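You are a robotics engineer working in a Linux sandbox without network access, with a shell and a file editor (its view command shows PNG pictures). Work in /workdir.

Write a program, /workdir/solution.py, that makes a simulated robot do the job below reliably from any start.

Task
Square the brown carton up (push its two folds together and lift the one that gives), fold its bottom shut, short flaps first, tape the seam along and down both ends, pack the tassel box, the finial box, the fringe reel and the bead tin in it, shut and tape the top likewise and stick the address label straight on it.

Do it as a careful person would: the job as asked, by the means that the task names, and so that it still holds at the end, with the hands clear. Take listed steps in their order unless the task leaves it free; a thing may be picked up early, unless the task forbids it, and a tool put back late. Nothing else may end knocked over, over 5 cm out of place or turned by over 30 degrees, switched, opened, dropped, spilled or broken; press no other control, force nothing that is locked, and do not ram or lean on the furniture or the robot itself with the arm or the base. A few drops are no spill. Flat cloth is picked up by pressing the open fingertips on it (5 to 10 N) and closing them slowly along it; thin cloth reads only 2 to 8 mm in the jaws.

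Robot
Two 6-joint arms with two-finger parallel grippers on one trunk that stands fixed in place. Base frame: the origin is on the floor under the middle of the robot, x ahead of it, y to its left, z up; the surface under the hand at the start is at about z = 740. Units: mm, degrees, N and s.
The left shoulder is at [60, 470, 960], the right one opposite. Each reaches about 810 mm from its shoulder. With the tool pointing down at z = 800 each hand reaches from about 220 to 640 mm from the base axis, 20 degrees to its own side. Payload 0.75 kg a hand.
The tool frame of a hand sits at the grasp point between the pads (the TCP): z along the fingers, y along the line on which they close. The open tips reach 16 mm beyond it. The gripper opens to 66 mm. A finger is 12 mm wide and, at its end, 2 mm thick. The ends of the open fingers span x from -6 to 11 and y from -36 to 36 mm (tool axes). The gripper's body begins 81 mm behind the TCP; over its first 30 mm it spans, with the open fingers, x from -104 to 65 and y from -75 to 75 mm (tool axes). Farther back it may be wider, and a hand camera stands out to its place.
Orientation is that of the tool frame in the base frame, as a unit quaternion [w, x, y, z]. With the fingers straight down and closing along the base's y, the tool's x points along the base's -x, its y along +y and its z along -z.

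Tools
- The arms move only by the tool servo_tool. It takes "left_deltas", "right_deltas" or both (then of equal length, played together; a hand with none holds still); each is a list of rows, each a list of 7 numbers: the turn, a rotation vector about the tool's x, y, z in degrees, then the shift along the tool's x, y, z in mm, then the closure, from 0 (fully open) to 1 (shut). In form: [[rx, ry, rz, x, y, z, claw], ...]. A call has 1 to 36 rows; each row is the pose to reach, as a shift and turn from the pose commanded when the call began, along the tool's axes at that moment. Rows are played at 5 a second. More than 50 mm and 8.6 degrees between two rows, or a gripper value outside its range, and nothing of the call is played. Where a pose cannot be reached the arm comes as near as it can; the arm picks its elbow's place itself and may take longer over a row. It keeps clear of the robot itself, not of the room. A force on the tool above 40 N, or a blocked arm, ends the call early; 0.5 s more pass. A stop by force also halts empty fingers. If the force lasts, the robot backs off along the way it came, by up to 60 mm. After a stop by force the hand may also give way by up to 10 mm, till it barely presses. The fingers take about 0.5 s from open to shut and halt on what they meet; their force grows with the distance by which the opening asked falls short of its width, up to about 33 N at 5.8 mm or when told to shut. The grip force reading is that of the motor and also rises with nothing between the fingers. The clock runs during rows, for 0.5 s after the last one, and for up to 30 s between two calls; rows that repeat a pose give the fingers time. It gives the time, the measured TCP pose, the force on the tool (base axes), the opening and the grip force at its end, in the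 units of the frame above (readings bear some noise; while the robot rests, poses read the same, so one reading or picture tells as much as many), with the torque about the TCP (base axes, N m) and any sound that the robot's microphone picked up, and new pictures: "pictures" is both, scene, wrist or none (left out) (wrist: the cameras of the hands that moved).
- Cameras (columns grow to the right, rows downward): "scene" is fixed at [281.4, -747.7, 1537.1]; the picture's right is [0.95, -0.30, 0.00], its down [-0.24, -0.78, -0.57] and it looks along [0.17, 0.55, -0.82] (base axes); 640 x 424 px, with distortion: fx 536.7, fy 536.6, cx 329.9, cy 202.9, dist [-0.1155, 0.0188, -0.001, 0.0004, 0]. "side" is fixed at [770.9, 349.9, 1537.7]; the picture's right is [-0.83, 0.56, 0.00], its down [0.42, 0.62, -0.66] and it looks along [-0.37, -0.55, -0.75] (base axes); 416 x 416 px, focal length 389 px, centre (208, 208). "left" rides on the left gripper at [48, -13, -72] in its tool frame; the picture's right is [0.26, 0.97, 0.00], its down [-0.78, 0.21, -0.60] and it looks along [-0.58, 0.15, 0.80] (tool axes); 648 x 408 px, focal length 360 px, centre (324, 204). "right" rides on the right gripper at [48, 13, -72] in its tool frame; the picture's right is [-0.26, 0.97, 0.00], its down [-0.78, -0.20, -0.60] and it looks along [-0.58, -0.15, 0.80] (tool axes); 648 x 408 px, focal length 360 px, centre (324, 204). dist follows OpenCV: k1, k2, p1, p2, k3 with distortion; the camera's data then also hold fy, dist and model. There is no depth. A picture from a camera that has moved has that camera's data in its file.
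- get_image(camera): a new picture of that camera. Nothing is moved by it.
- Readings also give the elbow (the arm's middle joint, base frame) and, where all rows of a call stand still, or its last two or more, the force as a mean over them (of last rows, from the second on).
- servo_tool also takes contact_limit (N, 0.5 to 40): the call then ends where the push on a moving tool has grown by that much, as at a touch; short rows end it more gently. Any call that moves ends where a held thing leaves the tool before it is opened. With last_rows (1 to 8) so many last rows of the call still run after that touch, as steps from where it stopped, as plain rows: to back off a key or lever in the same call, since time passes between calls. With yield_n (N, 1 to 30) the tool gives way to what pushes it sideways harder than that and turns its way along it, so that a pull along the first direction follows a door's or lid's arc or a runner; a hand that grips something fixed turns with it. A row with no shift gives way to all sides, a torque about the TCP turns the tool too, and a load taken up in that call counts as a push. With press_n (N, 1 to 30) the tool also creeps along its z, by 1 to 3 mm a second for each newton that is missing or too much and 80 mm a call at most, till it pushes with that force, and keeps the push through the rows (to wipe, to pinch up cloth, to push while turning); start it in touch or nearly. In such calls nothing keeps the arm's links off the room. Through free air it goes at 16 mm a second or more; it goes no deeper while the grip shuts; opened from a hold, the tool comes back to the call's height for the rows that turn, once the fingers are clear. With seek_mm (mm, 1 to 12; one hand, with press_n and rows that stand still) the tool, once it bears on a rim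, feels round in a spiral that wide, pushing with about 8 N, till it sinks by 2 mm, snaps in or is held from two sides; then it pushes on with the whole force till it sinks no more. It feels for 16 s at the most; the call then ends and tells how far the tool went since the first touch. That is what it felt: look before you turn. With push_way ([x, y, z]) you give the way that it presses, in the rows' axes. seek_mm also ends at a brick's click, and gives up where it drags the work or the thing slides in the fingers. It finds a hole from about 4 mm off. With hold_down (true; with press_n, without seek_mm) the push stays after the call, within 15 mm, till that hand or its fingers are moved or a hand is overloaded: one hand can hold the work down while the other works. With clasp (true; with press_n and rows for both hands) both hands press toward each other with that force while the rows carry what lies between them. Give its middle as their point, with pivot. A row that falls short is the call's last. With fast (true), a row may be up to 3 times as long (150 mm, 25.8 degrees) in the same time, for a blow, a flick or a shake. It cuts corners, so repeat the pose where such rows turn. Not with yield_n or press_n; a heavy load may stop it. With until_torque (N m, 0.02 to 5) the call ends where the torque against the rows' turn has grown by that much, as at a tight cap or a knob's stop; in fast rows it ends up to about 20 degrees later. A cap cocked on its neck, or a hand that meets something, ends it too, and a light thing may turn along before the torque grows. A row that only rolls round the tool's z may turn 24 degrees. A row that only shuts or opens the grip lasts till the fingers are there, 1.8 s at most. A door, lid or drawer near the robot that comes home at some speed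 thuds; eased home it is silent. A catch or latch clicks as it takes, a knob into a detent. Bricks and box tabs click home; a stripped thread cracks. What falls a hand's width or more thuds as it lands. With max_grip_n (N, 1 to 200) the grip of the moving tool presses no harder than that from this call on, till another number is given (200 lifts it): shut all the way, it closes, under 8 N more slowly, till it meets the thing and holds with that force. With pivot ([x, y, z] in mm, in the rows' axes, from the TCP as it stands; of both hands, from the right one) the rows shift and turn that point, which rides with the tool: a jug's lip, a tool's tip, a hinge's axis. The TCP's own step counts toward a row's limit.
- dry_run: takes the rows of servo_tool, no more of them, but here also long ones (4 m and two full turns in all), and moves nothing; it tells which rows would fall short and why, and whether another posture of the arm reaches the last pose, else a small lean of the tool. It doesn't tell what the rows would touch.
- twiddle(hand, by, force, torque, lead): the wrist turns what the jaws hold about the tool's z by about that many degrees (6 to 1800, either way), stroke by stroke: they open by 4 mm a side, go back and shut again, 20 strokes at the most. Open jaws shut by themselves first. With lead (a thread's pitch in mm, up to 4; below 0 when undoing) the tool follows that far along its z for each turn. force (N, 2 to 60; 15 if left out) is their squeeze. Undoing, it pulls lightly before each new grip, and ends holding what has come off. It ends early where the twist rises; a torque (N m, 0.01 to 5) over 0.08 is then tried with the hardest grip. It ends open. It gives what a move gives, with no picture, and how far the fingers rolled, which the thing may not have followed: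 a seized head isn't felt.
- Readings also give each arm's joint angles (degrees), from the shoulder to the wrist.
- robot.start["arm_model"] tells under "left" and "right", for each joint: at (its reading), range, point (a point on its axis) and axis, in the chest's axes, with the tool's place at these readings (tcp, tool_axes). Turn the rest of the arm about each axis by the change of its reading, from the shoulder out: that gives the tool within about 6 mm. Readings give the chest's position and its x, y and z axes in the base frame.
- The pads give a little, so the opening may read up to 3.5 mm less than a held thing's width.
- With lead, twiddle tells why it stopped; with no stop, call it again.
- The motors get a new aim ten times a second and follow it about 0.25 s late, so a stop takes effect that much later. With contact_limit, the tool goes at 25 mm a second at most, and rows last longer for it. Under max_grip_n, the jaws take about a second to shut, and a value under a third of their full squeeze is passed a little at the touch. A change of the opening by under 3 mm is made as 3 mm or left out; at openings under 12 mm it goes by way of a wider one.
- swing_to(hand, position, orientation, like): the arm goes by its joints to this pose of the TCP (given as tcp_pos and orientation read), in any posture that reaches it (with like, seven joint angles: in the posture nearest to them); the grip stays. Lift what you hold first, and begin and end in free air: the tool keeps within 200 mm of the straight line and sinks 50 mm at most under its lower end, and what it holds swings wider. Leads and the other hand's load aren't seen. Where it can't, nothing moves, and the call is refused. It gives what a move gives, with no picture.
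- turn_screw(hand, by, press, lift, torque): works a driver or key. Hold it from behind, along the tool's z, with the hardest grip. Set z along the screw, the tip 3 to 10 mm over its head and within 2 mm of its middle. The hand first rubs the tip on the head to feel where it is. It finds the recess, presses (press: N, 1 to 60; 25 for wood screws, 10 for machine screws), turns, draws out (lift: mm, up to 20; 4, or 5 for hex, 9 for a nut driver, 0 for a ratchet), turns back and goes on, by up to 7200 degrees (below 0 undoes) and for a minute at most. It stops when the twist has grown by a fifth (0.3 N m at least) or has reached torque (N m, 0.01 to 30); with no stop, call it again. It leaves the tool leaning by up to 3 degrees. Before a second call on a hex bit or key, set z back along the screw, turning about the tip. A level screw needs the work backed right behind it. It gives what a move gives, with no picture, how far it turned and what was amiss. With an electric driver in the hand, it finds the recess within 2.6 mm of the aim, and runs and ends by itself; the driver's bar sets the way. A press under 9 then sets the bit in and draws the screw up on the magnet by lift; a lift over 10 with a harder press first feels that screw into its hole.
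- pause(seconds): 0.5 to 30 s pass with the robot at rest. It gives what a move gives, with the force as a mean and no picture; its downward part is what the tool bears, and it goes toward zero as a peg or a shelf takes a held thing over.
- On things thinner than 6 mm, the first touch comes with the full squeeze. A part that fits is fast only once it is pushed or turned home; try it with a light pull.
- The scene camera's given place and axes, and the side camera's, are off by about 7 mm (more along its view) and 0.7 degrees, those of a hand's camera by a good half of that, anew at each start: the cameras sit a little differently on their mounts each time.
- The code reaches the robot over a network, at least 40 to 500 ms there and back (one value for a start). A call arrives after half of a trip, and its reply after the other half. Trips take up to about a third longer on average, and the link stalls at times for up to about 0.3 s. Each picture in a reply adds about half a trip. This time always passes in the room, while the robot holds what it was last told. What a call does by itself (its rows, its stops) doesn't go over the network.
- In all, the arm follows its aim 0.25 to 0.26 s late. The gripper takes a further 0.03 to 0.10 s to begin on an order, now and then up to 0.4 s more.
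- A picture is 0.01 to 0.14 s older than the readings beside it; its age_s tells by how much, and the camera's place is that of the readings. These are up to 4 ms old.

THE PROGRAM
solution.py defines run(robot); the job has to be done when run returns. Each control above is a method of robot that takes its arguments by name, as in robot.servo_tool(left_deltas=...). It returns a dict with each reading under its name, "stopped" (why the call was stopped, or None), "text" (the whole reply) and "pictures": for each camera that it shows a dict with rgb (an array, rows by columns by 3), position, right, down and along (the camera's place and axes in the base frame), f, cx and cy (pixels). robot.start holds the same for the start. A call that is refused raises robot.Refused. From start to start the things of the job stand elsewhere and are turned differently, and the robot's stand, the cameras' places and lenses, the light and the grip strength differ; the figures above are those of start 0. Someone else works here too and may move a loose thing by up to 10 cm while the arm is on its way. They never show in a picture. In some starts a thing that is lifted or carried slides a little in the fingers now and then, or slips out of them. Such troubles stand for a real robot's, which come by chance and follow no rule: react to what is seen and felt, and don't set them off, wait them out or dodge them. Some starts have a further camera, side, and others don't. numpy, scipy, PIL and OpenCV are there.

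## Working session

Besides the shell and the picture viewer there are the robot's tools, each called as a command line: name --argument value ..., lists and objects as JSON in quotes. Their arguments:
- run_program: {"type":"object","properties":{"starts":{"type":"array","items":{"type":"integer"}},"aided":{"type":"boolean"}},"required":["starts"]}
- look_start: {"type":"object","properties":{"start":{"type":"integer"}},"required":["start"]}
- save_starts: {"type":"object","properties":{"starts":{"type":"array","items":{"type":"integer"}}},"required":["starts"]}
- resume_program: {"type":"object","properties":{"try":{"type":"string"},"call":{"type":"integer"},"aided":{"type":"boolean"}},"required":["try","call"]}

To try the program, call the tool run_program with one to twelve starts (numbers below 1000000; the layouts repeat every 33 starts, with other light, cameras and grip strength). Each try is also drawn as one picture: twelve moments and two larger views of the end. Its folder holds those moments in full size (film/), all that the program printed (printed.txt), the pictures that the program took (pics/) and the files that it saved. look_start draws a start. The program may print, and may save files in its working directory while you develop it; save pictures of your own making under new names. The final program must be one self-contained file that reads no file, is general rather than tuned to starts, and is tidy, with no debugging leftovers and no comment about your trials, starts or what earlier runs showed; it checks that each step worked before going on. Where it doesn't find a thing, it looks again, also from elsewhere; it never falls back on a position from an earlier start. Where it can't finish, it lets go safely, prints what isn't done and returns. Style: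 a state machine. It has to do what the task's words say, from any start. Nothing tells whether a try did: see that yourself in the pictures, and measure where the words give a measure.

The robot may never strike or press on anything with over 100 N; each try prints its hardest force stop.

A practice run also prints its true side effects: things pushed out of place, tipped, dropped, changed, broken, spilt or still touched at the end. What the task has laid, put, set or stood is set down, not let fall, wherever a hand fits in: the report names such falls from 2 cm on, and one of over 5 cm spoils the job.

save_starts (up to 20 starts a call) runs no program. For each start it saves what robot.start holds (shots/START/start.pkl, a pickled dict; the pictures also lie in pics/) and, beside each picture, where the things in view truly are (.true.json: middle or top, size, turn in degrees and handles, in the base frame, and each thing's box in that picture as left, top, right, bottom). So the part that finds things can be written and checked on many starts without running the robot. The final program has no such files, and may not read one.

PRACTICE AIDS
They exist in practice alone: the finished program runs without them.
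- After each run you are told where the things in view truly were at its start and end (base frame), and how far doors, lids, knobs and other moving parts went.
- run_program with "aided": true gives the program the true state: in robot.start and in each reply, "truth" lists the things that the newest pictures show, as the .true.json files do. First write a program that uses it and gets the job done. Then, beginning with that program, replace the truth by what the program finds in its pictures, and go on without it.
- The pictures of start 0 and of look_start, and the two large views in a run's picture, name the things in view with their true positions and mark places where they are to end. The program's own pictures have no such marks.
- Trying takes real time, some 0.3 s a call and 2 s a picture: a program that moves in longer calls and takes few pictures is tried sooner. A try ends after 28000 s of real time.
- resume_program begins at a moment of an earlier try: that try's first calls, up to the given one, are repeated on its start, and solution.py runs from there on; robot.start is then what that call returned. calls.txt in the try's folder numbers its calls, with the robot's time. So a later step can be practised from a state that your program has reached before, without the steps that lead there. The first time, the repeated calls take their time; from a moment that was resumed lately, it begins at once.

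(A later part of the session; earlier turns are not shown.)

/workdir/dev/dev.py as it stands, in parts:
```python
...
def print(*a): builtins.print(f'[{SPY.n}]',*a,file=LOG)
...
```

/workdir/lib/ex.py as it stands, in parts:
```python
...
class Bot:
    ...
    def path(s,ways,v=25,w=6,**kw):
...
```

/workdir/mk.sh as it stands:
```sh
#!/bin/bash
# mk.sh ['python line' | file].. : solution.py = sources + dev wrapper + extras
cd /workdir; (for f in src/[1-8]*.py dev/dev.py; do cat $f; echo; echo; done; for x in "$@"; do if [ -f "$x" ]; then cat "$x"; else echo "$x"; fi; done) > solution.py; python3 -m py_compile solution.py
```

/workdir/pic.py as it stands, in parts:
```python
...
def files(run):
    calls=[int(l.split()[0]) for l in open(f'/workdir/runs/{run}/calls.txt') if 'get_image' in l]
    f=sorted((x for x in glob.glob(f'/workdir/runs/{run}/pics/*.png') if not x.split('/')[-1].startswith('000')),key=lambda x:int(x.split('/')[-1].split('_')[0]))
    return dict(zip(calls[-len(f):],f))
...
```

```bash
cd /workdir && cat > dev/fin.py <<'E'
# fin.py OUT RUN.. : of a sources-only try, the last tape checks of bottom and top (left view, end view) and the last look at the label
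import sys,glob,os,cv2,numpy as np
rows=[]
for run in sys.argv[2:]:
    P=sorted((int(os.path.basename(p)[:3]),os.path.basename(p)[4:-4],p) for p in glob.glob(f'/workdir/runs/{run}/pics/*.png') if not os.path.basename(p).startswith('000'))
    T=[(P[i],P[i+2]) for i in range(len(P)-3) if P[i][0]>120 and [p[1] for p in P[i:i+4]]==['left','right','right','left'] and P[i+1][0]==P[i][0]+1 and P[i+2][0]-P[i+1][0]<=5]
    print(run,[t[0][0] for t in T])
    ims=[]
    for p in (*T[0],*T[-1],P[-2]):
        im=cv2.imread(p[2])[20:340,150:500]; im=cv2.resize(im,(306,280),interpolation=cv2.INTER_AREA); cv2.putText(im,f'{run[9:]}:{p[0]}',(4,14),0,.5,(255,255,0),1); ims.append(im)
    rows.append(np.hstack(ims))
cv2.imwrite(f'/workdir/v/{sys.argv[1]}.png',np.vstack(rows))
E
python3 dev/fin.py a 086_start11{7,8,9} 086_start120; python3 dev/fin.py b 086_start12{1,2,3,4};  python3 dev/fin.py c 086_start12{5,6,7,8}
```

```text
086_start117 [204, 365]
086_start118 [291, 464]
086_start119 [255, 415]
086_start120 [198, 361]
086_start121 [221, 379]
086_start122 [222, 383]
086_start123 [239, 401]
086_start124 [215, 378]
086_start125 [205, 368]
086_start126 [184, 349]
086_start127 [192, 358, 424]
086_start128 [282, 519]
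```

View /workdir/v/a.png

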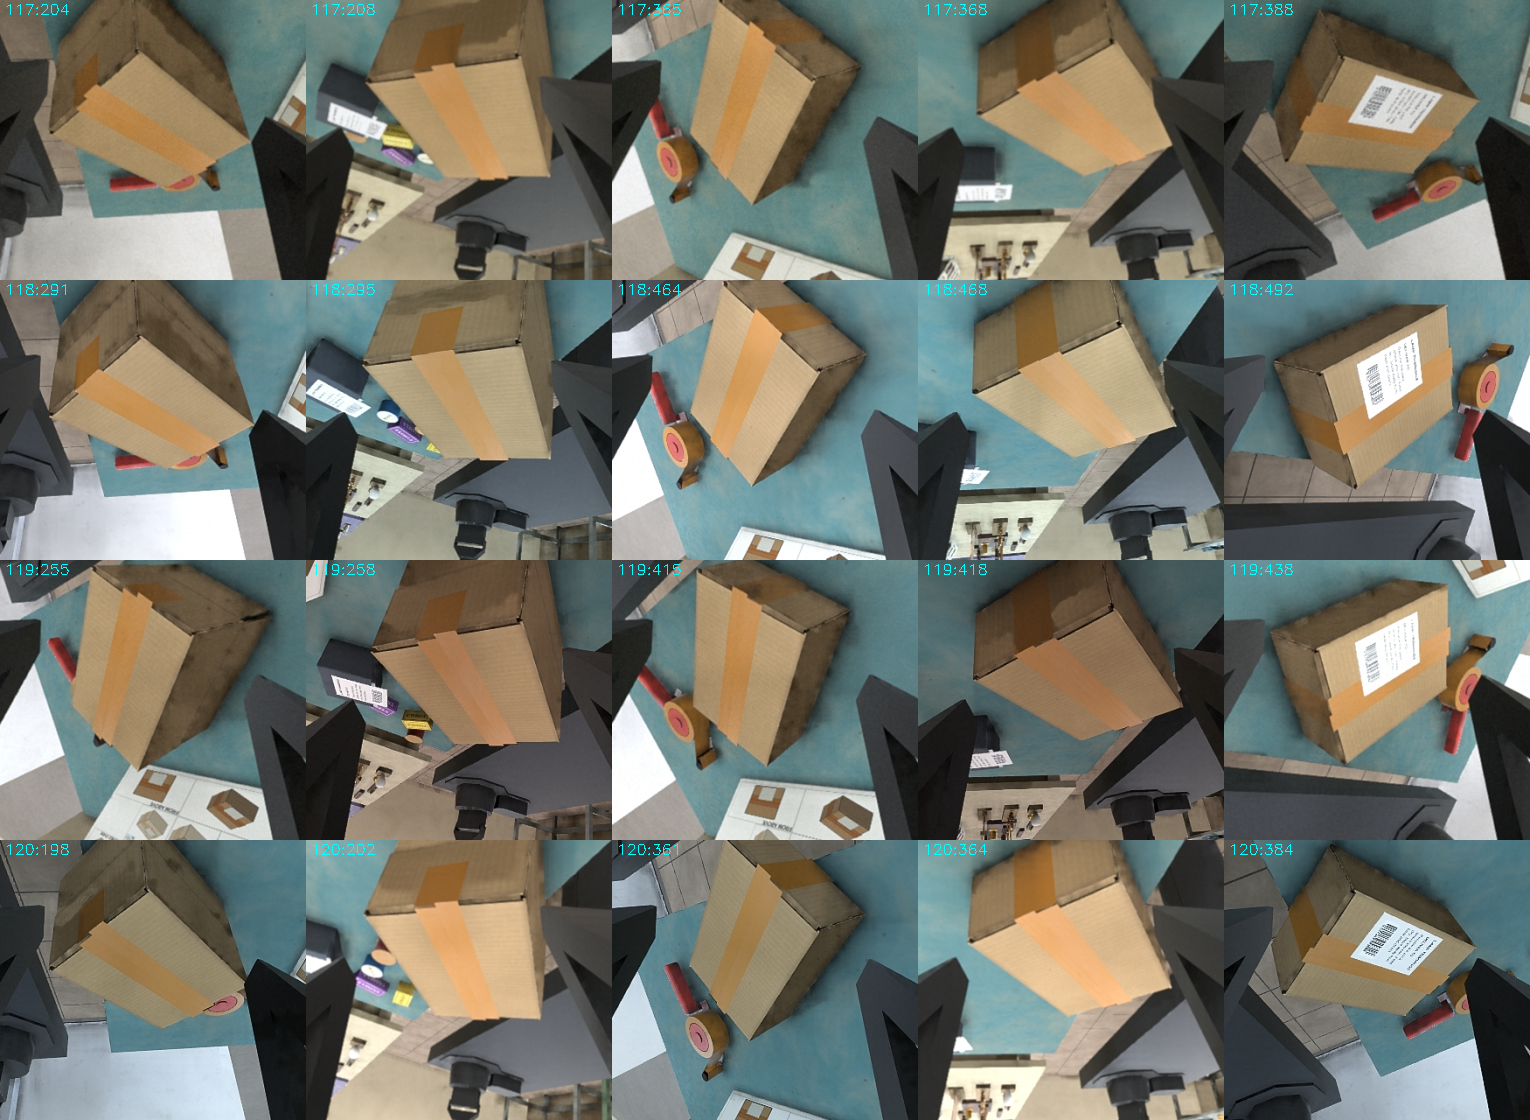

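View /workdir/v/b.png

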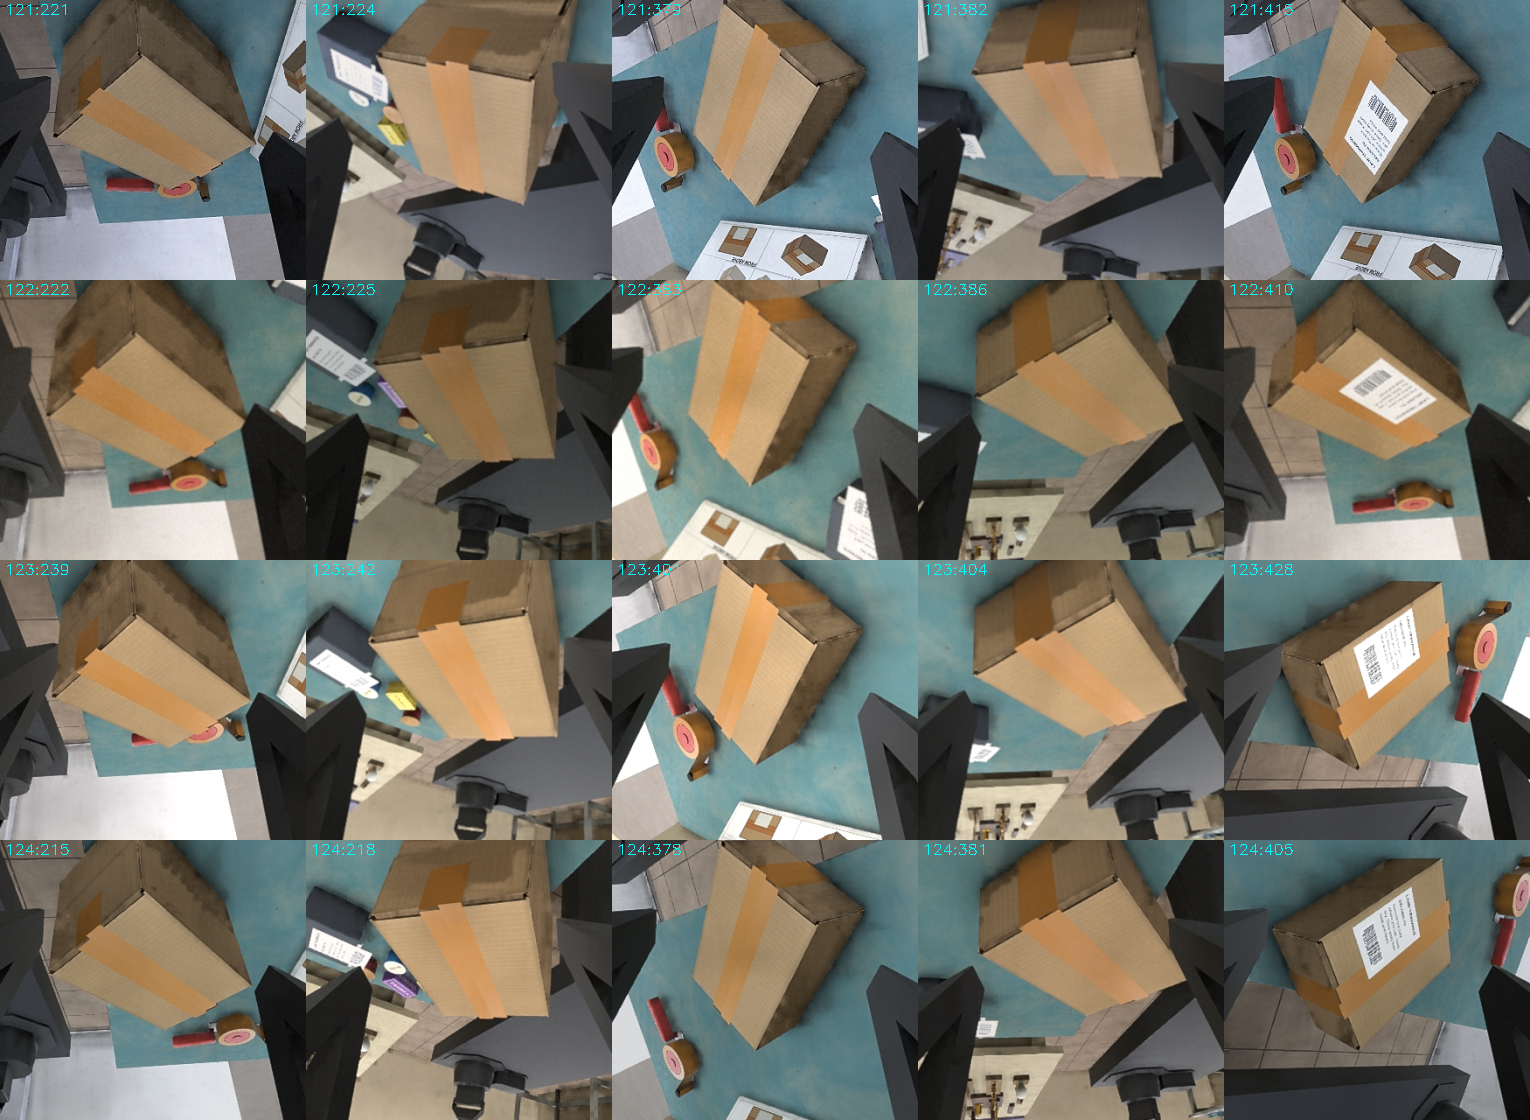

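View /workdir/v/c.png

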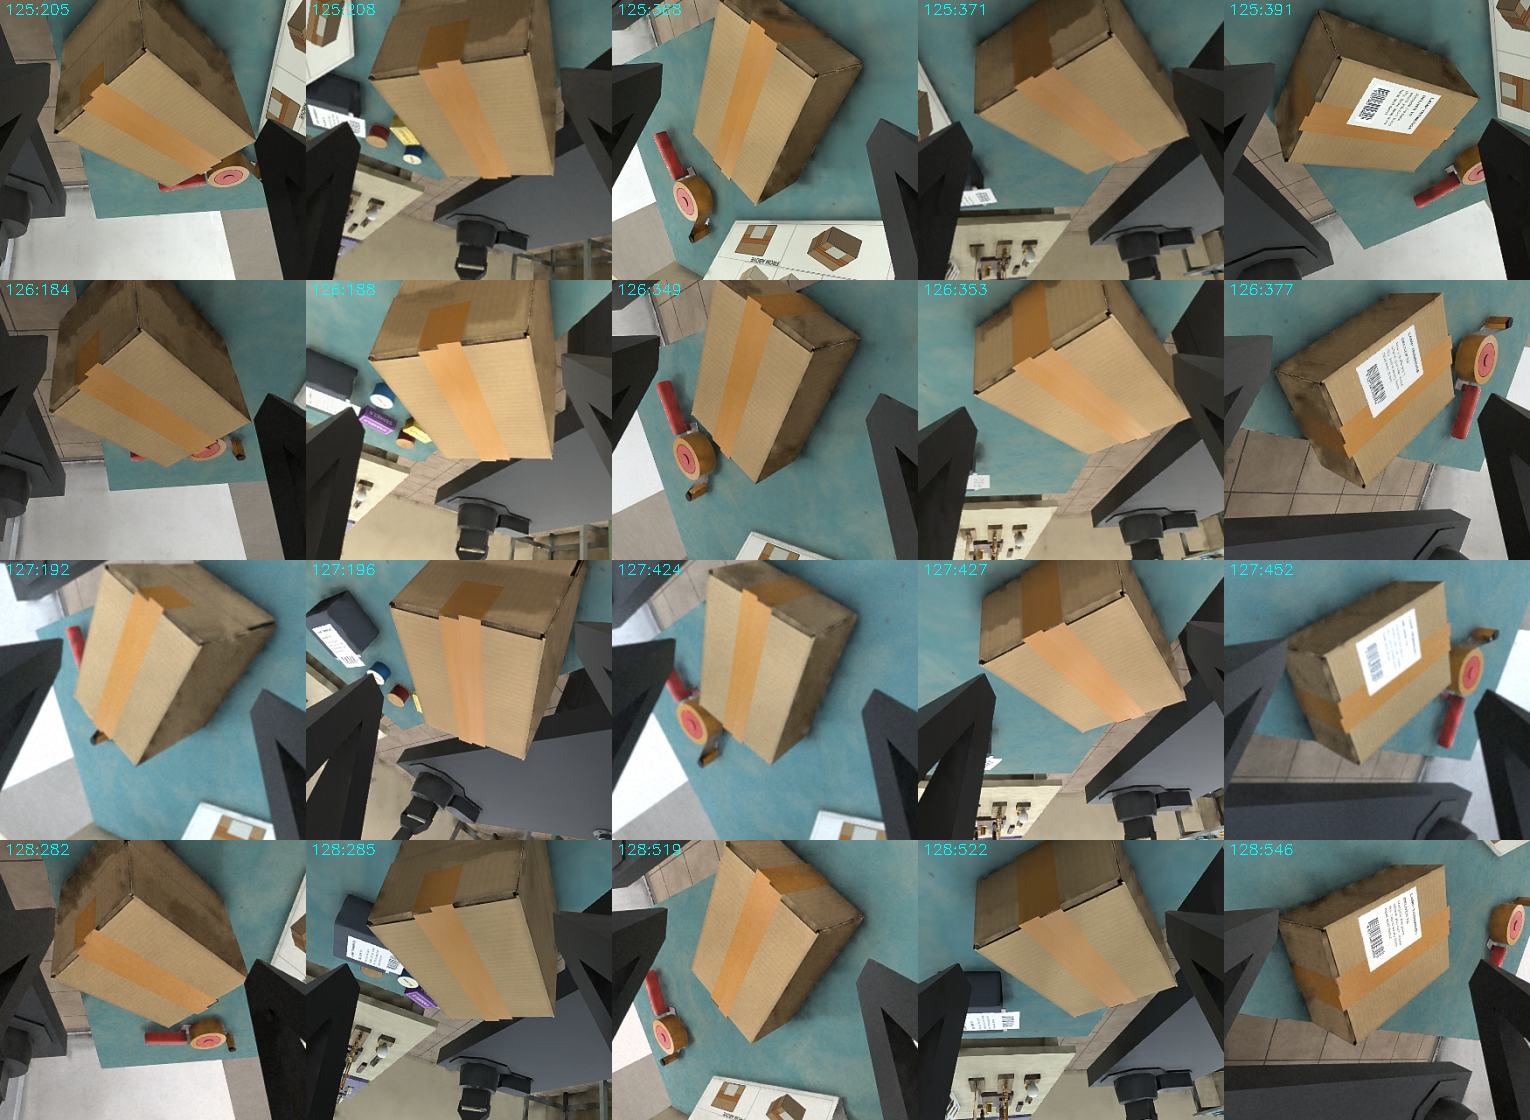

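```bash
cd /workdir
python3 - <<'E'
import glob,os,cv2,numpy as np
ims=[]
for run,top in (('086_start120',361),('086_start124',378),('086_start125',368)):
    P=sorted((int(os.path.basename(p)[:3]),os.path.basename(p)[4:-4],p) for p in glob.glob(f'runs/{run}/pics/*.png'))
    Q=[p for p in P if top-95<p[0]<top]; print(run,[(p[0],p[1][0]) for p in Q])
    k=[i for i in range(len(Q)-1) if Q[i][1]=='left' and Q[i+1][1]=='right' and Q[i+1][0]==Q[i][0]+1]
    k=[i for i in k if i>0 and Q[i-1][1]=='left'][-1]
    col=[]
    for p in Q[k:k+2]:
        im=cv2.resize(cv2.imread(p[2]),(432,272),interpolation=cv2.INTER_AREA); cv2.putText(im,f'{run[9:]}:{p[0]}',(4,14),0,.5,(255,255,0),1); col.append(im)
    ims.append(np.vstack(col))
cv2.imwrite('v/a.png',np.hstack(ims))
E
cat src/60_goods.py
```

```text
086_start120 [(267, 'r'), (269, 'l'), (280, 'l'), (281, 'r'), (287, 'l'), (288, 'r'), (297, 'l'), (298, 'r'), (313, 'r'), (315, 'r'), (319, 'r')]
086_start124 [(285, 'l'), (296, 'l'), (297, 'r'), (303, 'l'), (304, 'r'), (313, 'l'), (314, 'r'), (329, 'r'), (331, 'r'), (335, 'r')]
086_start125 [(274, 'r'), (276, 'l'), (287, 'l'), (288, 'r'), (294, 'l'), (295, 'r'), (304, 'l'), (305, 'r'), (320, 'r'), (322, 'r'), (326, 'r')]
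# ---------------------------------------------------------------- the goods

GENTLE_GRIP, FULL_GRIP = 12, 200
HOLD_DEPTH = 25.0  # how far the fingertips reach down a good's sides
HOLD_LEAN = 15.0
FLOOR = TABLE + 2 * CARD
STOWAGE = {"tassel box": (38, 19, None),  # mm across the carton, the tilt it goes in with, and what it stands on
           "finial box": (-37, -18, None),
           "fringe reel": (45, 23, "tassel box"),
           "bead tin": (-38, -18, "finial box")}


def good_way(name, place, above=0.0, gap=None, lean=HOLD_LEAN):
    return Way(place @ tip_at((0, 0, GOODS[name][2] - HOLD_DEPTH + above), aim(0, lean)), gap=gap)


class Hold:
    """A good in one hand's fingers, which lean along it."""

    def __init__(self, robot, name, arm, lean):
        self.robot, self.name, self.arm, self.lean = robot, name, arm, lean
        self.tries = 0  # at setting it down

    def way(self, place, above=0.0, gap=None):
        return good_way(self.name, place, above, gap, self.lean)

    def turns(self, place):
        """The good's place, turned in each way in which the hand can take it."""
        length, width, _ = GOODS[self.name]
        return [place @ Pose((0, 0, 0), rot_z(angle)) for angle in range(0, 360, 180 if length > width else 15)]

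    def ease(self, place):
        """Over 0 if the joints have room and the hand is clear of the neighbours."""
        arm = self.arm
        track = max(arm.postures([self.way(place, above).pose for above in (0, 65)]), key=lambda track: track[0][4])
        free = self.robot.clearance(arm, track[0], leave_out=(self.name, "table"))
        return min(arm.track_room(track) - 5, np.abs(track[:, 4]).min() - 5, free, 15)

    def best_turn(self, place):
        outward = azimuth(place.p - self.arm.shoulder)
        return max(self.turns(place), key=lambda turned: self.ease(turned) - abs(wrap(turned.yaw - outward)) / 30)

    def hover(self, place):
        place = self.best_turn(place)
        self.robot.travel(**{self.arm.name: [self.way(place, 65, OPENING), self.way(place)]})

    def pick(self, place):
        """Takes the good from under the hand and lifts it a little."""
        robot, arm = self.robot, self.arm
        length, width, height = GOODS[self.name]
        place = min(self.turns(place), key=lambda turned: self.way(turned).pose.apart(arm.aimed)[1])
        robot.go(arm, self.way(place, 40), self.way(place), speed=70)
        robot.move({arm.name: Way(gap=0)}, {"rows": 5}, max_grip_n=GENTLE_GRIP)
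        if not -11 < arm.gap - width < 4:
            let_go(robot, arm, OPENING)
            raise Trouble(f"the {self.name} is not between the fingers")
        arm.held = arm.gap
        arm.carried = np.array([(x, 0, TIP - HOLD_DEPTH + height / 2, width * 0.6) for x in (-length / 4, length / 4)])
        robot.go(arm, self.way(place, 60), speed=100)

    def put(self, place):
        """Sets the good down, unless something is felt in the way."""
        robot, arm, place = self.robot, self.arm, self.best_turn(place)
        robot.travel(**{arm.name: [self.way(place, 55), self.way(place)]})
        robot.move({arm.name: self.way(place, 16)}, {"rows": 1}, speed=60)
        free = arm.lag[2] < 9
        if free:
            robot.go(arm, self.way(place, -2), speed=30)
            let_go(robot, arm, OPENING)
        robot.go(arm, self.way(place, 65), speed=100)
        if not free:
            raise Trouble(f"something lies where the {self.name} is to go")

    @property
    def fit_to_stow(self):
        return self.arm is self.robot.left and self.lean == HOLD_LEAN


def hold_for(robot, name, place):
    """The hold that a good is stowed in, or else one that reaches it."""
    holds = [Hold(robot, name, arm, lean) for arm in (robot.left, robot.right) for lean in (HOLD_LEAN, 25, 35)]
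    return max(holds, key=lambda hold: min(hold.ease(hold.best_turn(place)), 0))


def let_go(robot, arm, gap):
    arm.empty()
    arm.gap_goal = arm.gap
    robot.move({arm.name: Way(gap=gap)}, {"rows": 3}, max_grip_n=FULL_GRIP)


def stow(robot, name, stance, inward):
    """Sets the good that is held into the carton.

    A box on either side and a round good on each box leave the short flaps room to be bent down inside.
    The hand is nearly as wide as the carton, so it keeps to the middle and tilts the good to its side.
    """
    def way(above):
        return good_way(name, place.shifted(above * UP), lean=HOLD_LEAN + above * 0.07)

    arm, (across, tilt, under) = robot.left, STOWAGE[name]
    floor = Pose((*stance[:2], FLOOR), rot_z(stance[3] + 180))
    level = (GOODS[under][2] if under else 0) + GOODS[name][1] / 2 * cos_sin(abs(tilt))[1]
    place = floor @ Pose((0, across - np.sign(across) * inward, level), rot_x(tilt))
    column = [way(above) for above in np.linspace(215 - level, 12, 5)]
    try:
        robot.travel(left=column)
        robot.go(arm, *column[1:], speed=90)
        if arm.lag[2] < 8:
            robot.go(arm, way(-2), speed=30)
            let_go(robot, arm, arm.gap + 14)
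    except Slip:
        if (np.abs(floor.inverse()(arm.pose.p)[:2]) > (80, 55)).any():
            raise
        let_go(robot, arm, 40)
        column = [way for way in column if way.pose.p[2] > arm.pose.p[2] - 5]
    robot.go(arm, *column[::-1], speed=120)
    if arm.held:
        raise Trouble(f"something keeps the {name} from going down into the carton")
```

View /workdir/v/a.png

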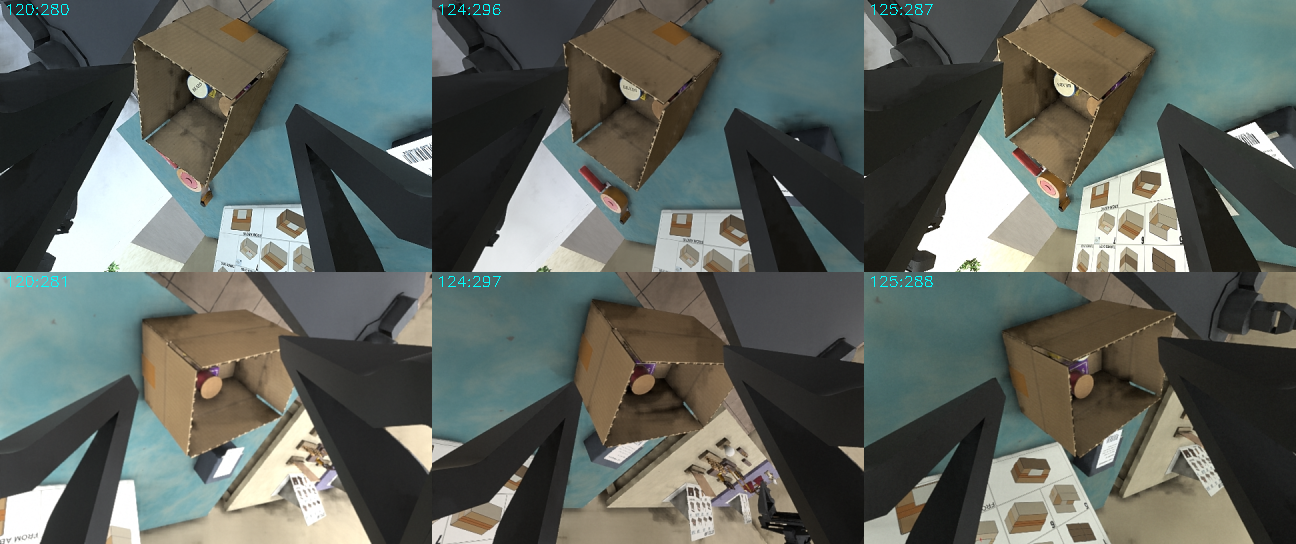

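```bash
cd /workdir && ./mk.sh "CFG['peek']=False"
```

```text
(no output)
```

run_program --starts '[127,128,118,129,130,131,132,133,134,135,136,137]'

```text
start 127: the program ran to its end; ended at 850 s after 343 calls; force stops 0; side effects: none; picture: runs/087_start127/film.png
truly, at the start (base frame, mm): brown carton middle [403.0, -65.0, 742.0], turned -101.0 degrees; tassel box middle [431.0, 427.0, 755.0], turned -74.0 degrees; brown carton inside top [359.0, -56.0, 828.0], turned -101.0 degrees; finial box middle [323.0, 230.0, 757.0], turned 92.0 degrees; fringe reel middle [439.0, 157.0, 759.0], turned -64.0 degrees; bead tin middle [446.0, 307.0, 757.0], turned -159.0 degrees; address label middle [555.0, 230.0, 815.0], turned -110.0 degrees; brown carton left bottom flap middle [322.0, -12.0, 749.0], turned to 0.0 degrees (shut 90.0, open 0.0); brown carton front bottom flap middle [311.0, -46.0, 742.0], turned to 0.0 degrees (shut 90.0, open 0.0); label feeder middle [579.0, 222.0, 777.0], turned -110.0 degrees; brown carton left wall middle [410.0, -30.0, 749.0], turned to 2.0 degrees (shut 90.0, open 0.0); brown carton back bottom flap middle [277.0, -212.0, 752.0], turned to 0.0 degrees (shut 90.0, open 0.0); brown carton back wall middle [369.0, -231.0, 752.0], turned to 178.0 degrees (shut 90.0, open 0.0); brown carton left top flap middle [498.0, -48.0, 749.0], turned to 0.0 degrees (shut 90.0, open 0.0); brown carton right bottom flap middle [274.0, -247.0, 745.0], turned to -0.0 degrees (shut 90.0, open 0.0); brown carton front top flap middle [495.0, -83.0, 742.0], turned to 0.0 degrees (shut 90.0, open 0.0)
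truly, at the end (base frame, mm): brown carton middle [442.0, -78.0, 792.0], turned -48.0 degrees; tassel box middle [409.0, -108.0, 762.0], turned -49.0 degrees; brown carton inside top [378.0, -136.0, 748.0], turned -48.0 degrees; finial box middle [351.0, -162.0, 763.0], turned 131.0 degrees; fringe reel middle [408.0, -103.0, 796.0], turned -156.0 degrees; bead tin middle [347.0, -159.0, 797.0], turned 168.0 degrees; address label middle [399.0, -99.0, 845.0], turned -138.0 degrees; red tape gun middle [420.0, -459.0, 769.0], turned 4.0 degrees; brown carton right top flap middle [430.0, -192.0, 839.0], turned to 90.0 degrees (shut 90.0, open 0.0); brown carton back top flap middle [342.0, -162.0, 843.0], turned to 90.3 degrees (shut 90.0, open 0.0); label feeder middle [579.0, 222.0, 777.0], turned -110.0 degrees; brown carton right wall middle [458.0, -225.0, 792.0], turned to 91.5 degrees (shut 90.0, open 0.0); brown carton back wall middle [310.0, -191.0, 792.0], turned to 88.5 degrees (shut 90.0, open 0.0); brown carton front top flap middle [410.0, -107.0, 843.0], turned to 90.3 degrees (shut 90.0, open 0.0); brown carton left top flap middle [323.0, -77.0, 838.0], turned to 91.7 degrees (shut 90.0, open 0.0); brown carton back bottom flap middle [343.0, -162.0, 742.0], turned to 90.0 degrees (shut 90.0, open 0.0)
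truly, parts that move: brown carton left bottom flap turns from 90 (shut) to 0 (open) degrees: 0 at the start, 0 to 167.7 on the way, 89.7 at the end; brown carton front bottom flap turns from 90 (shut) to 0 (open) degrees: 0 at the start, 0 to 90.3 on the way, 90 at the end; brown carton left wall turns from 90 (shut) to 0 (open) degrees: 2 at the start, 2 to 135 on the way, 91.5 at the end; brown carton back bottom flap turns from 90 (shut) to 0 (open) degrees: 0 at the start, 0 to 90.3 on the way, 90 at the end; brown carton back wall turns from 90 (shut) to 0 (open) degrees: 178 at the start, 45 to 178 on the way, 88.5 at the end; brown carton left top flap turns from 90 (shut) to 0 (open) degrees: 0 at the start, 0 to 167.9 on the way, 91.7 at the end; brown carton right bottom flap turns from 90 (shut) to 0 (open) degrees: -0 at the start, -0 to 159.2 on the way, 89.7 at the end; brown carton front top flap turns from 90 (shut) to 0 (open) degrees: 0 at the start, 0 to 90.3 on the way, 90.3 at the end

start 128: the program ran to its end; ended at 902 s after 373 calls; force stops 0; side effects: none; picture: runs/087_start128/film.png
truly, at the start (base frame, mm): brown carton middle [480.0, -251.0, 742.0], turned -94.0 degrees; tassel box middle [322.0, -16.0, 755.0], turned -108.0 degrees; brown carton inside top [435.0, -248.0, 828.0], turned -94.0 degrees; finial box middle [421.0, 93.0, 757.0], turned -32.0 degrees; fringe reel middle [488.0, -47.0, 759.0], turned -94.0 degrees; bead tin middle [423.0, 197.0, 757.0], turned -37.0 degrees; address label middle [516.0, 68.0, 815.0], turned -86.0 degrees; brown carton left bottom flap middle [392.0, -210.0, 749.0], turned to 0.0 degrees (shut 90.0, open 0.0); brown carton front bottom flap middle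 [386.0, -245.0, 742.0], turned to 0.0 degrees (shut 90.0, open 0.0); brown carton left wall middle [482.0, -216.0, 749.0], turned to 2.0 degrees (shut 90.0, open 0.0); brown carton back bottom flap middle [375.0, -414.0, 752.0], turned to 0.0 degrees (shut 90.0, open 0.0); label feeder middle [542.0, 70.0, 777.0], turned -86.0 degrees; brown carton back wall middle [469.0, -421.0, 752.0], turned to 178.0 degrees (shut 90.0, open 0.0); brown carton right bottom flap middle [376.0, -450.0, 745.0], turned to -0.0 degrees (shut 90.0, open 0.0); brown carton left top flap middle [572.0, -222.0, 749.0], turned to 0.0 degrees (shut 90.0, open 0.0); brown carton front top flap middle [573.0, -257.0, 742.0], turned to 0.0 degrees (shut 90.0, open 0.0)
truly, at the end (base frame, mm): brown carton middle [455.0, -103.0, 792.0], turned -45.0 degrees; tassel box middle [423.0, -136.0, 762.0], turned -49.0 degrees; brown carton inside top [393.0, -164.0, 748.0], turned -45.0 degrees; finial box middle [363.0, -192.0, 763.0], turned -47.0 degrees; fringe reel middle [426.0, -131.0, 796.0], turned -152.0 degrees; bead tin middle [364.0, -188.0, 797.0], turned -53.0 degrees; address label middle [413.0, -128.0, 845.0], turned -135.0 degrees; brown carton right top flap middle [447.0, -218.0, 839.0], turned to 90.1 degrees (shut 90.0, open 0.0); brown carton back top flap middle [359.0, -191.0, 843.0], turned to 90.3 degrees (shut 90.0, open 0.0); brown carton back wall middle [328.0, -222.0, 792.0], turned to 88.6 degrees (shut 90.0, open 0.0); brown carton right wall middle [477.0, -249.0, 792.0], turned to 91.4 degrees (shut 90.0, open 0.0); brown carton front top flap middle [424.0, -133.0, 843.0], turned to 90.3 degrees (shut 90.0, open 0.0); label feeder middle [542.0, 70.0, 777.0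], turned -86.0 degrees; brown carton left top flap middle [335.0, -107.0, 838.0], turned to 91.6 degrees (shut 90.0, open 0.0); brown carton right bottom flap middle [447.0, -218.0, 745.0], turned to 89.7 degrees (shut 90.0, open 0.0); red tape gun middle [544.0, -665.0, 769.0], turned -9.0 degrees
truly, parts that move: brown carton left bottom flap turns from 90 (shut) to 0 (open) degrees: 0 at the start, 0 to 167.1 on the way, 89.7 at the end; brown carton front bottom flap turns from 90 (shut) to 0 (open) degrees: 0 at the start, 0 to 90.3 on the way, 90 at the end; brown carton left wall turns from 90 (shut) to 0 (open) degrees: 2 at the start, 2 to 135 on the way, 91.4 at the end; brown carton back bottom flap turns from 90 (shut) to 0 (open) degrees: 0 at the start, 0 to 90.3 on the way, 90 at the end; brown carton back wall turns from 90 (shut) to 0 (open) degrees: 178 at the start, 45 to 178 on the way, 88.6 at the end; brown carton right bottom flap turns from 90 (shut) to 0 (open) degrees: -0 at the start, -0 to 159 on the way, 89.7 at the end; brown carton left top flap turns from 90 (shut) to 0 (open) degrees: 0 at the start, 0 to 167 on the way, 91.6 at the end; brown carton front top flap turns from 90 (shut) to 0 (open) degrees: 0 at the start, 0 to 90.3 on the way, 90.3 at the end

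start 118: the program ran to its end; ended at 1172 s after 427 calls; force stops 0; side effects: none; picture: runs/087_start118/film.png
truly, at the start (base frame, mm): brown carton middle [414.0, -144.0, 742.0], turned -70.0 degrees; tassel box middle [308.0, 151.0, 755.0], turned 73.0 degrees; brown carton inside top [372.0, -159.0, 828.0], turned -70.0 degrees; finial box middle [297.0, 273.0, 757.0], turned 95.0 degrees; fringe reel middle [405.0, 111.0, 759.0], turned 97.0 degrees; bead tin middle [457.0, 207.0, 757.0], turned -106.0 degrees; address label middle [568.0, 132.0, 815.0], turned -108.0 degrees; brown carton left bottom flap middle [318.0, -141.0, 749.0], turned to 0.0 degrees (shut 90.0, open 0.0); brown carton front bottom flap middle [326.0, -176.0, 742.0], turned to 0.0 degrees (shut 90.0, open 0.0); brown carton left wall middle [402.0, -111.0, 749.0], turned to 2.0 degrees (shut 90.0, open 0.0); brown carton left top flap middle [487.0, -80.0, 749.0], turned to 0.0 degrees (shut 90.0, open 0.0); brown carton front top flap middle [503.0, -112.0, 742.0], turned to 0.0 degrees (shut 90.0, open 0.0); brown carton back bottom flap middle [384.0, -335.0, 752.0], turned to 0.0 degrees (shut 90.0, open 0.0); brown carton back wall middle [472.0, -303.0, 752.0], turned to 178.0 degrees (shut 90.0, open 0.0); brown carton right bottom flap middle [400.0, -367.0, 745.0], turned to -0.0 degrees (shut 90.0, open 0.0); brown carton right wall middle [485.0, -336.0, 745.0], turned to 2.0 degrees (shut 90.0, open 0.0)
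truly, at the end (base frame, mm): brown carton middle [443.0, -105.0, 792.0], turned -48.0 degrees; tassel box middle [412.0, -134.0, 762.0], turned 129.0 degrees; brown carton inside top [379.0, -164.0, 748.0], turned -48.0 degrees; finial box middle [351.0, -189.0, 763.0], turned 133.0 degrees; fringe reel middle [410.0, -128.0, 796.0], turned 138.0 degrees; bead tin middle [349.0, -185.0, 797.0], turned -122.0 degrees; address label middle [398.0, -128.0, 845.0], turned -138.0 degrees; red tape gun middle [442.0, -533.0, 769.0], turned 5.0 degrees; brown carton right top flap middle [431.0, -219.0, 839.0], turned to 90.4 degrees (shut 90.0, open 0.0); brown carton back top flap middle [343.0, -190.0, 843.0], turned to 90.3 degrees (shut 90.0, open 0.0); brown carton right wall middle [459.0, -252.0, 792.0], turned to 91.5 degrees (shut 90.0, open 0.0); brown carton back wall middle [311.0, -219.0, 792.0], turned to 88.5 degrees (shut 90.0, open 0.0); brown carton front top flap middle [411.0, -134.0, 843.0], turned to 90.3 degrees (shut 90.0, open 0.0); label feeder middle [593.0, 124.0, 777.0], turned -108.0 degrees; brown carton left top flap middle [323.0, -104.0, 837.0], turned to 92.5 degrees (shut 90.0, open 0.0); brown carton back bottom flap middle [343.0, -190.0, 742.0], turned to 90.0 degrees (shut 90.0, open 0.0)
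truly, parts that move: brown carton left bottom flap turns from 90 (shut) to 0 (open) degrees: 0 at the start, 0 to 167.4 on the way, 89.7 at the end; brown carton front bottom flap turns from 90 (shut) to 0 (open) degrees: 0 at the start, -0.8 to 90.3 on the way, 90 at the end; brown carton left wall turns from 90 (shut) to 0 (open) degrees: 2 at the start, 2 to 135 on the way, 91.5 at the end; brown carton left top flap turns from 90 (shut) to 0 (open) degrees: 0 at the start, 0 to 167.3 on the way, 92.5 at the end; brown carton front top flap turns from 90 (shut) to 0 (open) degrees: 0 at the start, 0 to 90.3 on the way, 90.3 at the end; brown carton back bottom flap turns from 90 (shut) to 0 (open) degrees: 0 at the start, -0.5 to 90.4 on the way, 90 at the end; brown carton back wall turns from 90 (shut) to 0 (open) degrees: 178 at the start, 45 to 178 on the way, 88.5 at the end; brown carton right bottom flap turns from 90 (shut) to 0 (open) degrees: -0 at the start, -0 to 158.6 on the way, 89.7 at the end

start 129: the program ran to its end; ended at 798 s after 376 calls; force stops 0; side effects: none; picture: runs/087_start129/film.png
truly, at the start (base frame, mm): brown carton middle [507.0, -44.0, 742.0], turned -97.0 degrees; tassel box middle [316.0, 107.0, 755.0], turned 5.0 degrees; brown carton inside top [462.0, -38.0, 828.0], turned -97.0 degrees; finial box middle [303.0, 250.0, 757.0], turned 81.0 degrees; fringe reel middle [420.0, 164.0, 759.0], turned -91.0 degrees; bead tin middle [430.0, 266.0, 757.0], turned 96.0 degrees; address label middle [525.0, 174.0, 815.0], turned -89.0 degrees; brown carton front bottom flap middle [414.0, -32.0, 742.0], turned to 0.0 degrees (shut 90.0, open 0.0); brown carton left bottom flap middle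 [422.0, 2.0, 749.0], turned to 0.0 degrees (shut 90.0, open 0.0); brown carton back bottom flap middle [392.0, -200.0, 752.0], turned to 0.0 degrees (shut 90.0, open 0.0); brown carton left wall middle [511.0, -9.0, 749.0], turned to 2.0 degrees (shut 90.0, open 0.0); brown carton right bottom flap middle [392.0, -236.0, 745.0], turned to -0.0 degrees (shut 90.0, open 0.0); brown carton back wall middle [485.0, -212.0, 752.0], turned to 178.0 degrees (shut 90.0, open 0.0); brown carton right wall middle [481.0, -247.0, 745.0], turned to 2.0 degrees (shut 90.0, open 0.0); brown carton left top flap middle [600.0, -20.0, 749.0], turned to 0.0 degrees (shut 90.0, open 0.0); brown carton front top flap middle [600.0, -55.0, 742.0], turned to 0.0 degrees (shut 90.0, open 0.0)
truly, at the end (base frame, mm): brown carton middle [448.0, -100.0, 792.0], turned -47.0 degrees; tassel box middle [412.0, -134.0, 762.0], turned -47.0 degrees; brown carton inside top [384.0, -158.0, 748.0], turned -47.0 degrees; finial box middle [355.0, -184.0, 763.0], turned 133.0 degrees; fringe reel middle [420.0, -124.0, 796.0], turned -105.0 degrees; bead tin middle [354.0, -182.0, 797.0], turned 62.0 degrees; address label middle [525.0, 174.0, 815.0], turned -89.0 degrees; red tape gun middle [447.0, -530.0, 769.0], turned -16.0 degrees; brown carton right wall middle [465.0, -247.0, 792.0], turned to 91.3 degrees (shut 90.0, open 0.0); brown carton right top flap middle [437.0, -214.0, 840.0], turned to 88.6 degrees (shut 90.0, open 0.0); brown carton back top flap middle [343.0, -191.0, 869.0], turned to 53.4 degrees (shut 90.0, open 0.0); brown carton back wall middle [317.0, -214.0, 792.0], turned to 88.7 degrees (shut 90.0, open 0.0); brown carton right bottom flap middle [437.0, -214.0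, 745.0], turned to 89.7 degrees (shut 90.0, open 0.0); brown carton back bottom flap middle [349.0, -185.0, 742.0], turned to 90.0 degrees (shut 90.0, open 0.0); brown carton front top flap middle [422.0, -123.0, 869.0], turned to 53.4 degrees (shut 90.0, open 0.0); brown carton left top flap middle [329.0, -100.0, 838.0], turned to 91.0 degrees (shut 90.0, open 0.0)
truly, parts that move: brown carton front bottom flap turns from 90 (shut) to 0 (open) degrees: 0 at the start, 0 to 90.3 on the way, 90 at the end; brown carton left bottom flap turns from 90 (shut) to 0 (open) degrees: 0 at the start, 0 to 167.5 on the way, 89.7 at the end; brown carton back bottom flap turns from 90 (shut) to 0 (open) degrees: 0 at the start, 0 to 90.3 on the way, 90 at the end; brown carton left wall turns from 90 (shut) to 0 (open) degrees: 2 at the start, 2 to 135 on the way, 91.3 at the end; brown carton right bottom flap turns from 90 (shut) to 0 (open) degrees: -0 at the start, -0 to 159.2 on the way, 89.7 at the end; brown carton back wall turns from 90 (shut) to 0 (open) degrees: 178 at the start, 45 to 178 on the way, 88.7 at the end; brown carton right wall turns from 90 (shut) to 0 (open) degrees: 2 at the start, 2 to 135 on the way, 91.3 at the end; brown carton left top flap turns from 90 (shut) to 0 (open) degrees: 0 at the start, 0 to 167.6 on the way, 91 at the end

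start 130: the program ran to its end; ended at 901 s after 359 calls; force stops 0; side effects: none; picture: runs/087_start130/film.png
truly, at the start (base frame, mm): brown carton middle [428.0, -144.0, 742.0], turned -85.0 degrees; tassel box middle [311.0, 47.0, 755.0], turned -23.0 degrees; brown carton inside top [383.0, -148.0, 828.0], turned -85.0 degrees; finial box middle [301.0, 194.0, 757.0], turned -118.0 degrees; fringe reel middle [439.0, 65.0, 759.0], turned -104.0 degrees; bead tin middle [424.0, 171.0, 757.0], turned 61.0 degrees; address label middle [544.0, 153.0, 815.0], turned -117.0 degrees; brown carton front bottom flap middle [334.0, -152.0, 742.0], turned to 0.0 degrees (shut 90.0, open 0.0); brown carton left bottom flap middle [335.0, -117.0, 749.0], turned to 0.0 degrees (shut 90.0, open 0.0); brown carton left wall middle [425.0, -109.0, 749.0], turned to 2.0 degrees (shut 90.0, open 0.0); brown carton back bottom flap middle [349.0, -321.0, 752.0], turned to 0.0 degrees (shut 90.0, open 0.0); brown carton back wall middle [442.0, -313.0, 752.0], turned to 178.0 degrees (shut 90.0, open 0.0); label feeder middle [567.0, 141.0, 777.0], turned -117.0 degrees; brown carton left top flap middle [514.0, -101.0, 749.0], turned to 0.0 degrees (shut 90.0, open 0.0); brown carton front top flap middle [521.0, -136.0, 742.0], turned to 0.0 degrees (shut 90.0, open 0.0); brown carton back top flap middle [536.0, -305.0, 752.0], turned to 0.0 degrees (shut 90.0, open 0.0)
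truly, at the end (base frame, mm): brown carton middle [444.0, -104.0, 792.0], turned -49.0 degrees; tassel box middle [408.0, -139.0, 762.0], turned -54.0 degrees; finial box middle [350.0, -185.0, 763.0], turned -48.0 degrees; fringe reel middle [412.0, -132.0, 796.0], turned -105.0 degrees; bead tin middle [347.0, -185.0, 797.0], turned -2.0 degrees; address label middle [399.0, -128.0, 845.0], turned -138.0 degrees; brown carton right top flap middle [431.0, -218.0, 839.0], turned to 90.0 degrees (shut 90.0, open 0.0); brown carton back top flap middle [343.0, -187.0, 843.0], turned to 90.3 degrees (shut 90.0, open 0.0); brown carton right wall middle [458.0, -251.0, 792.0], turned to 91.4 degrees (shut 90.0, open 0.0); brown carton back wall middle [311.0, -215.0, 792.0], turned to 88.6 degrees (shut 90.0, open 0.0); red tape gun middle [512.0, -565.0, 769.0], turned 2.0 degrees; label feeder middle [567.0, 141.0, 777.0], turned -117.0 degrees; brown carton front top flap middle [412.0, -132.0, 843.0], turned to 90.3 degrees (shut 90.0, open 0.0); brown carton left top flap middle [325.0, -101.0, 838.0], turned to 91.7 degrees (shut 90.0, open 0.0)
truly, parts that move: brown carton front bottom flap turns from 90 (shut) to 0 (open) degrees: 0 at the start, -0.1 to 90.3 on the way, 90 at the end; brown carton left bottom flap turns from 90 (shut) to 0 (open) degrees: 0 at the start, 0 to 167.7 on the way, 89.7 at the end; brown carton left wall turns from 90 (shut) to 0 (open) degrees: 2 at the start, 2 to 135 on the way, 91.4 at the end; brown carton back bottom flap turns from 90 (shut) to 0 (open) degrees: 0 at the start, 0 to 90.3 on the way, 90 at the end; brown carton back wall turns from 90 (shut) to 0 (open) degrees: 178 at the start, 45 to 178 on the way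, 88.6 at the end; brown carton left top flap turns from 90 (shut) to 0 (open) degrees: 0 at the start, 0 to 167.8 on the way, 91.7 at the end; brown carton front top flap turns from 90 (shut) to 0 (open) degrees: 0 at the start, 0 to 90.3 on the way, 90.3 at the end; brown carton back top flap turns from 90 (shut) to 0 (open) degrees: 0 at the start, -4.2 to 90.3 on the way, 90.3 at the end

start 131: the program ran to its end; ended at 1141 s after 431 calls; force stops 0; side effects: none; picture: runs/087_start131/film.png
truly, at the start (base frame, mm): brown carton middle [469.0, -81.0, 742.0], turned -73.0 degrees; tassel box middle [358.0, 127.0, 755.0], turned -145.0 degrees; brown carton inside top [426.0, -93.0, 828.0], turned -73.0 degrees; finial box middle [411.0, 263.0, 757.0], turned 36.0 degrees; fringe reel middle [462.0, 104.0, 759.0], turned 85.0 degrees; bead tin middle [556.0, 189.0, 757.0], turned -138.0 degrees; address label middle [643.0, 112.0, 815.0], turned -89.0 degrees; brown carton left bottom flap middle [373.0, -73.0, 749.0], turned to 0.0 degrees (shut 90.0, open 0.0); brown carton front bottom flap middle [379.0, -107.0, 742.0], turned to 0.0 degrees (shut 90.0, open 0.0); brown carton left wall middle [459.0, -47.0, 749.0], turned to 2.0 degrees (shut 90.0, open 0.0); brown carton back bottom flap middle [427.0, -270.0, 752.0], turned to 0.0 degrees (shut 90.0, open 0.0); brown carton left top flap middle [545.0, -21.0, 749.0], turned to 0.0 degrees (shut 90.0, open 0.0); brown carton back wall middle [517.0, -243.0, 752.0], turned to 178.0 degrees (shut 90.0, open 0.0); brown carton front top flap middle [559.0, -54.0, 742.0], turned to 0.0 degrees (shut 90.0, open 0.0); label feeder middle [669.0, 113.0, 777.0], turned -89.0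 degrees; brown carton back top flap middle [607.0, -217.0, 752.0], turned to 0.0 degrees (shut 90.0, open 0.0)
truly, at the end (base frame, mm): brown carton middle [444.0, -104.0, 792.0], turned -47.0 degrees; tassel box middle [407.0, -140.0, 762.0], turned 130.0 degrees; brown carton inside top [380.0, -163.0, 748.0], turned -47.0 degrees; finial box middle [349.0, -189.0, 763.0], turned -49.0 degrees; fringe reel middle [411.0, -130.0, 796.0], turned 88.0 degrees; bead tin middle [351.0, -185.0, 797.0], turned -154.0 degrees; address label middle [401.0, -130.0, 845.0], turned -138.0 degrees; brown carton right top flap middle [433.0, -218.0, 839.0], turned to 90.1 degrees (shut 90.0, open 0.0); red tape gun middle [489.0, -505.0, 769.0], turned -16.0 degrees; brown carton back top flap middle [345.0, -189.0, 843.0], turned to 90.3 degrees (shut 90.0, open 0.0); brown carton right wall middle [461.0, -250.0, 792.0], turned to 91.7 degrees (shut 90.0, open 0.0); brown carton back wall middle [313.0, -218.0, 792.0], turned to 88.3 degrees (shut 90.0, open 0.0); brown carton front top flap middle [412.0, -133.0, 843.0], turned to 90.3 degrees (shut 90.0, open 0.0); brown carton left top flap middle [324.0, -104.0, 837.0], turned to 92.7 degrees (shut 90.0, open 0.0)
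truly, parts that move: brown carton left bottom flap turns from 90 (shut) to 0 (open) degrees: 0 at the start, 0 to 167.5 on the way, 89.7 at the end; brown carton front bottom flap turns from 90 (shut) to 0 (open) degrees: 0 at the start, 0 to 90.3 on the way, 90 at the end; brown carton left wall turns from 90 (shut) to 0 (open) degrees: 2 at the start, 2 to 135 on the way, 91.7 at the end; brown carton back bottom flap turns from 90 (shut) to 0 (open) degrees: 0 at the start, 0 to 90.3 on the way, 90 at the end; brown carton left top flap turns from 90 (shut) to 0 (open) degrees: 0 at the start, 0 to 167.7 on the way, 92.7 at the end; brown carton back wall turns from 90 (shut) to 0 (open) degrees: 178 at the start, 45 to 178 on the way, 88.3 at the end; brown carton front top flap turns from 90 (shut) to 0 (open) degrees: 0 at the start, 0 to 90.3 on the way, 90.3 at the end; brown carton back top flap turns from 90 (shut) to 0 (open) degrees: 0 at the start, -4.5 to 90.4 on the way, 90.3 at the end

start 132: the program ran to its end; ended at 923 s after 352 calls; force stops 0; side effects: none; picture: runs/087_start132/film.png
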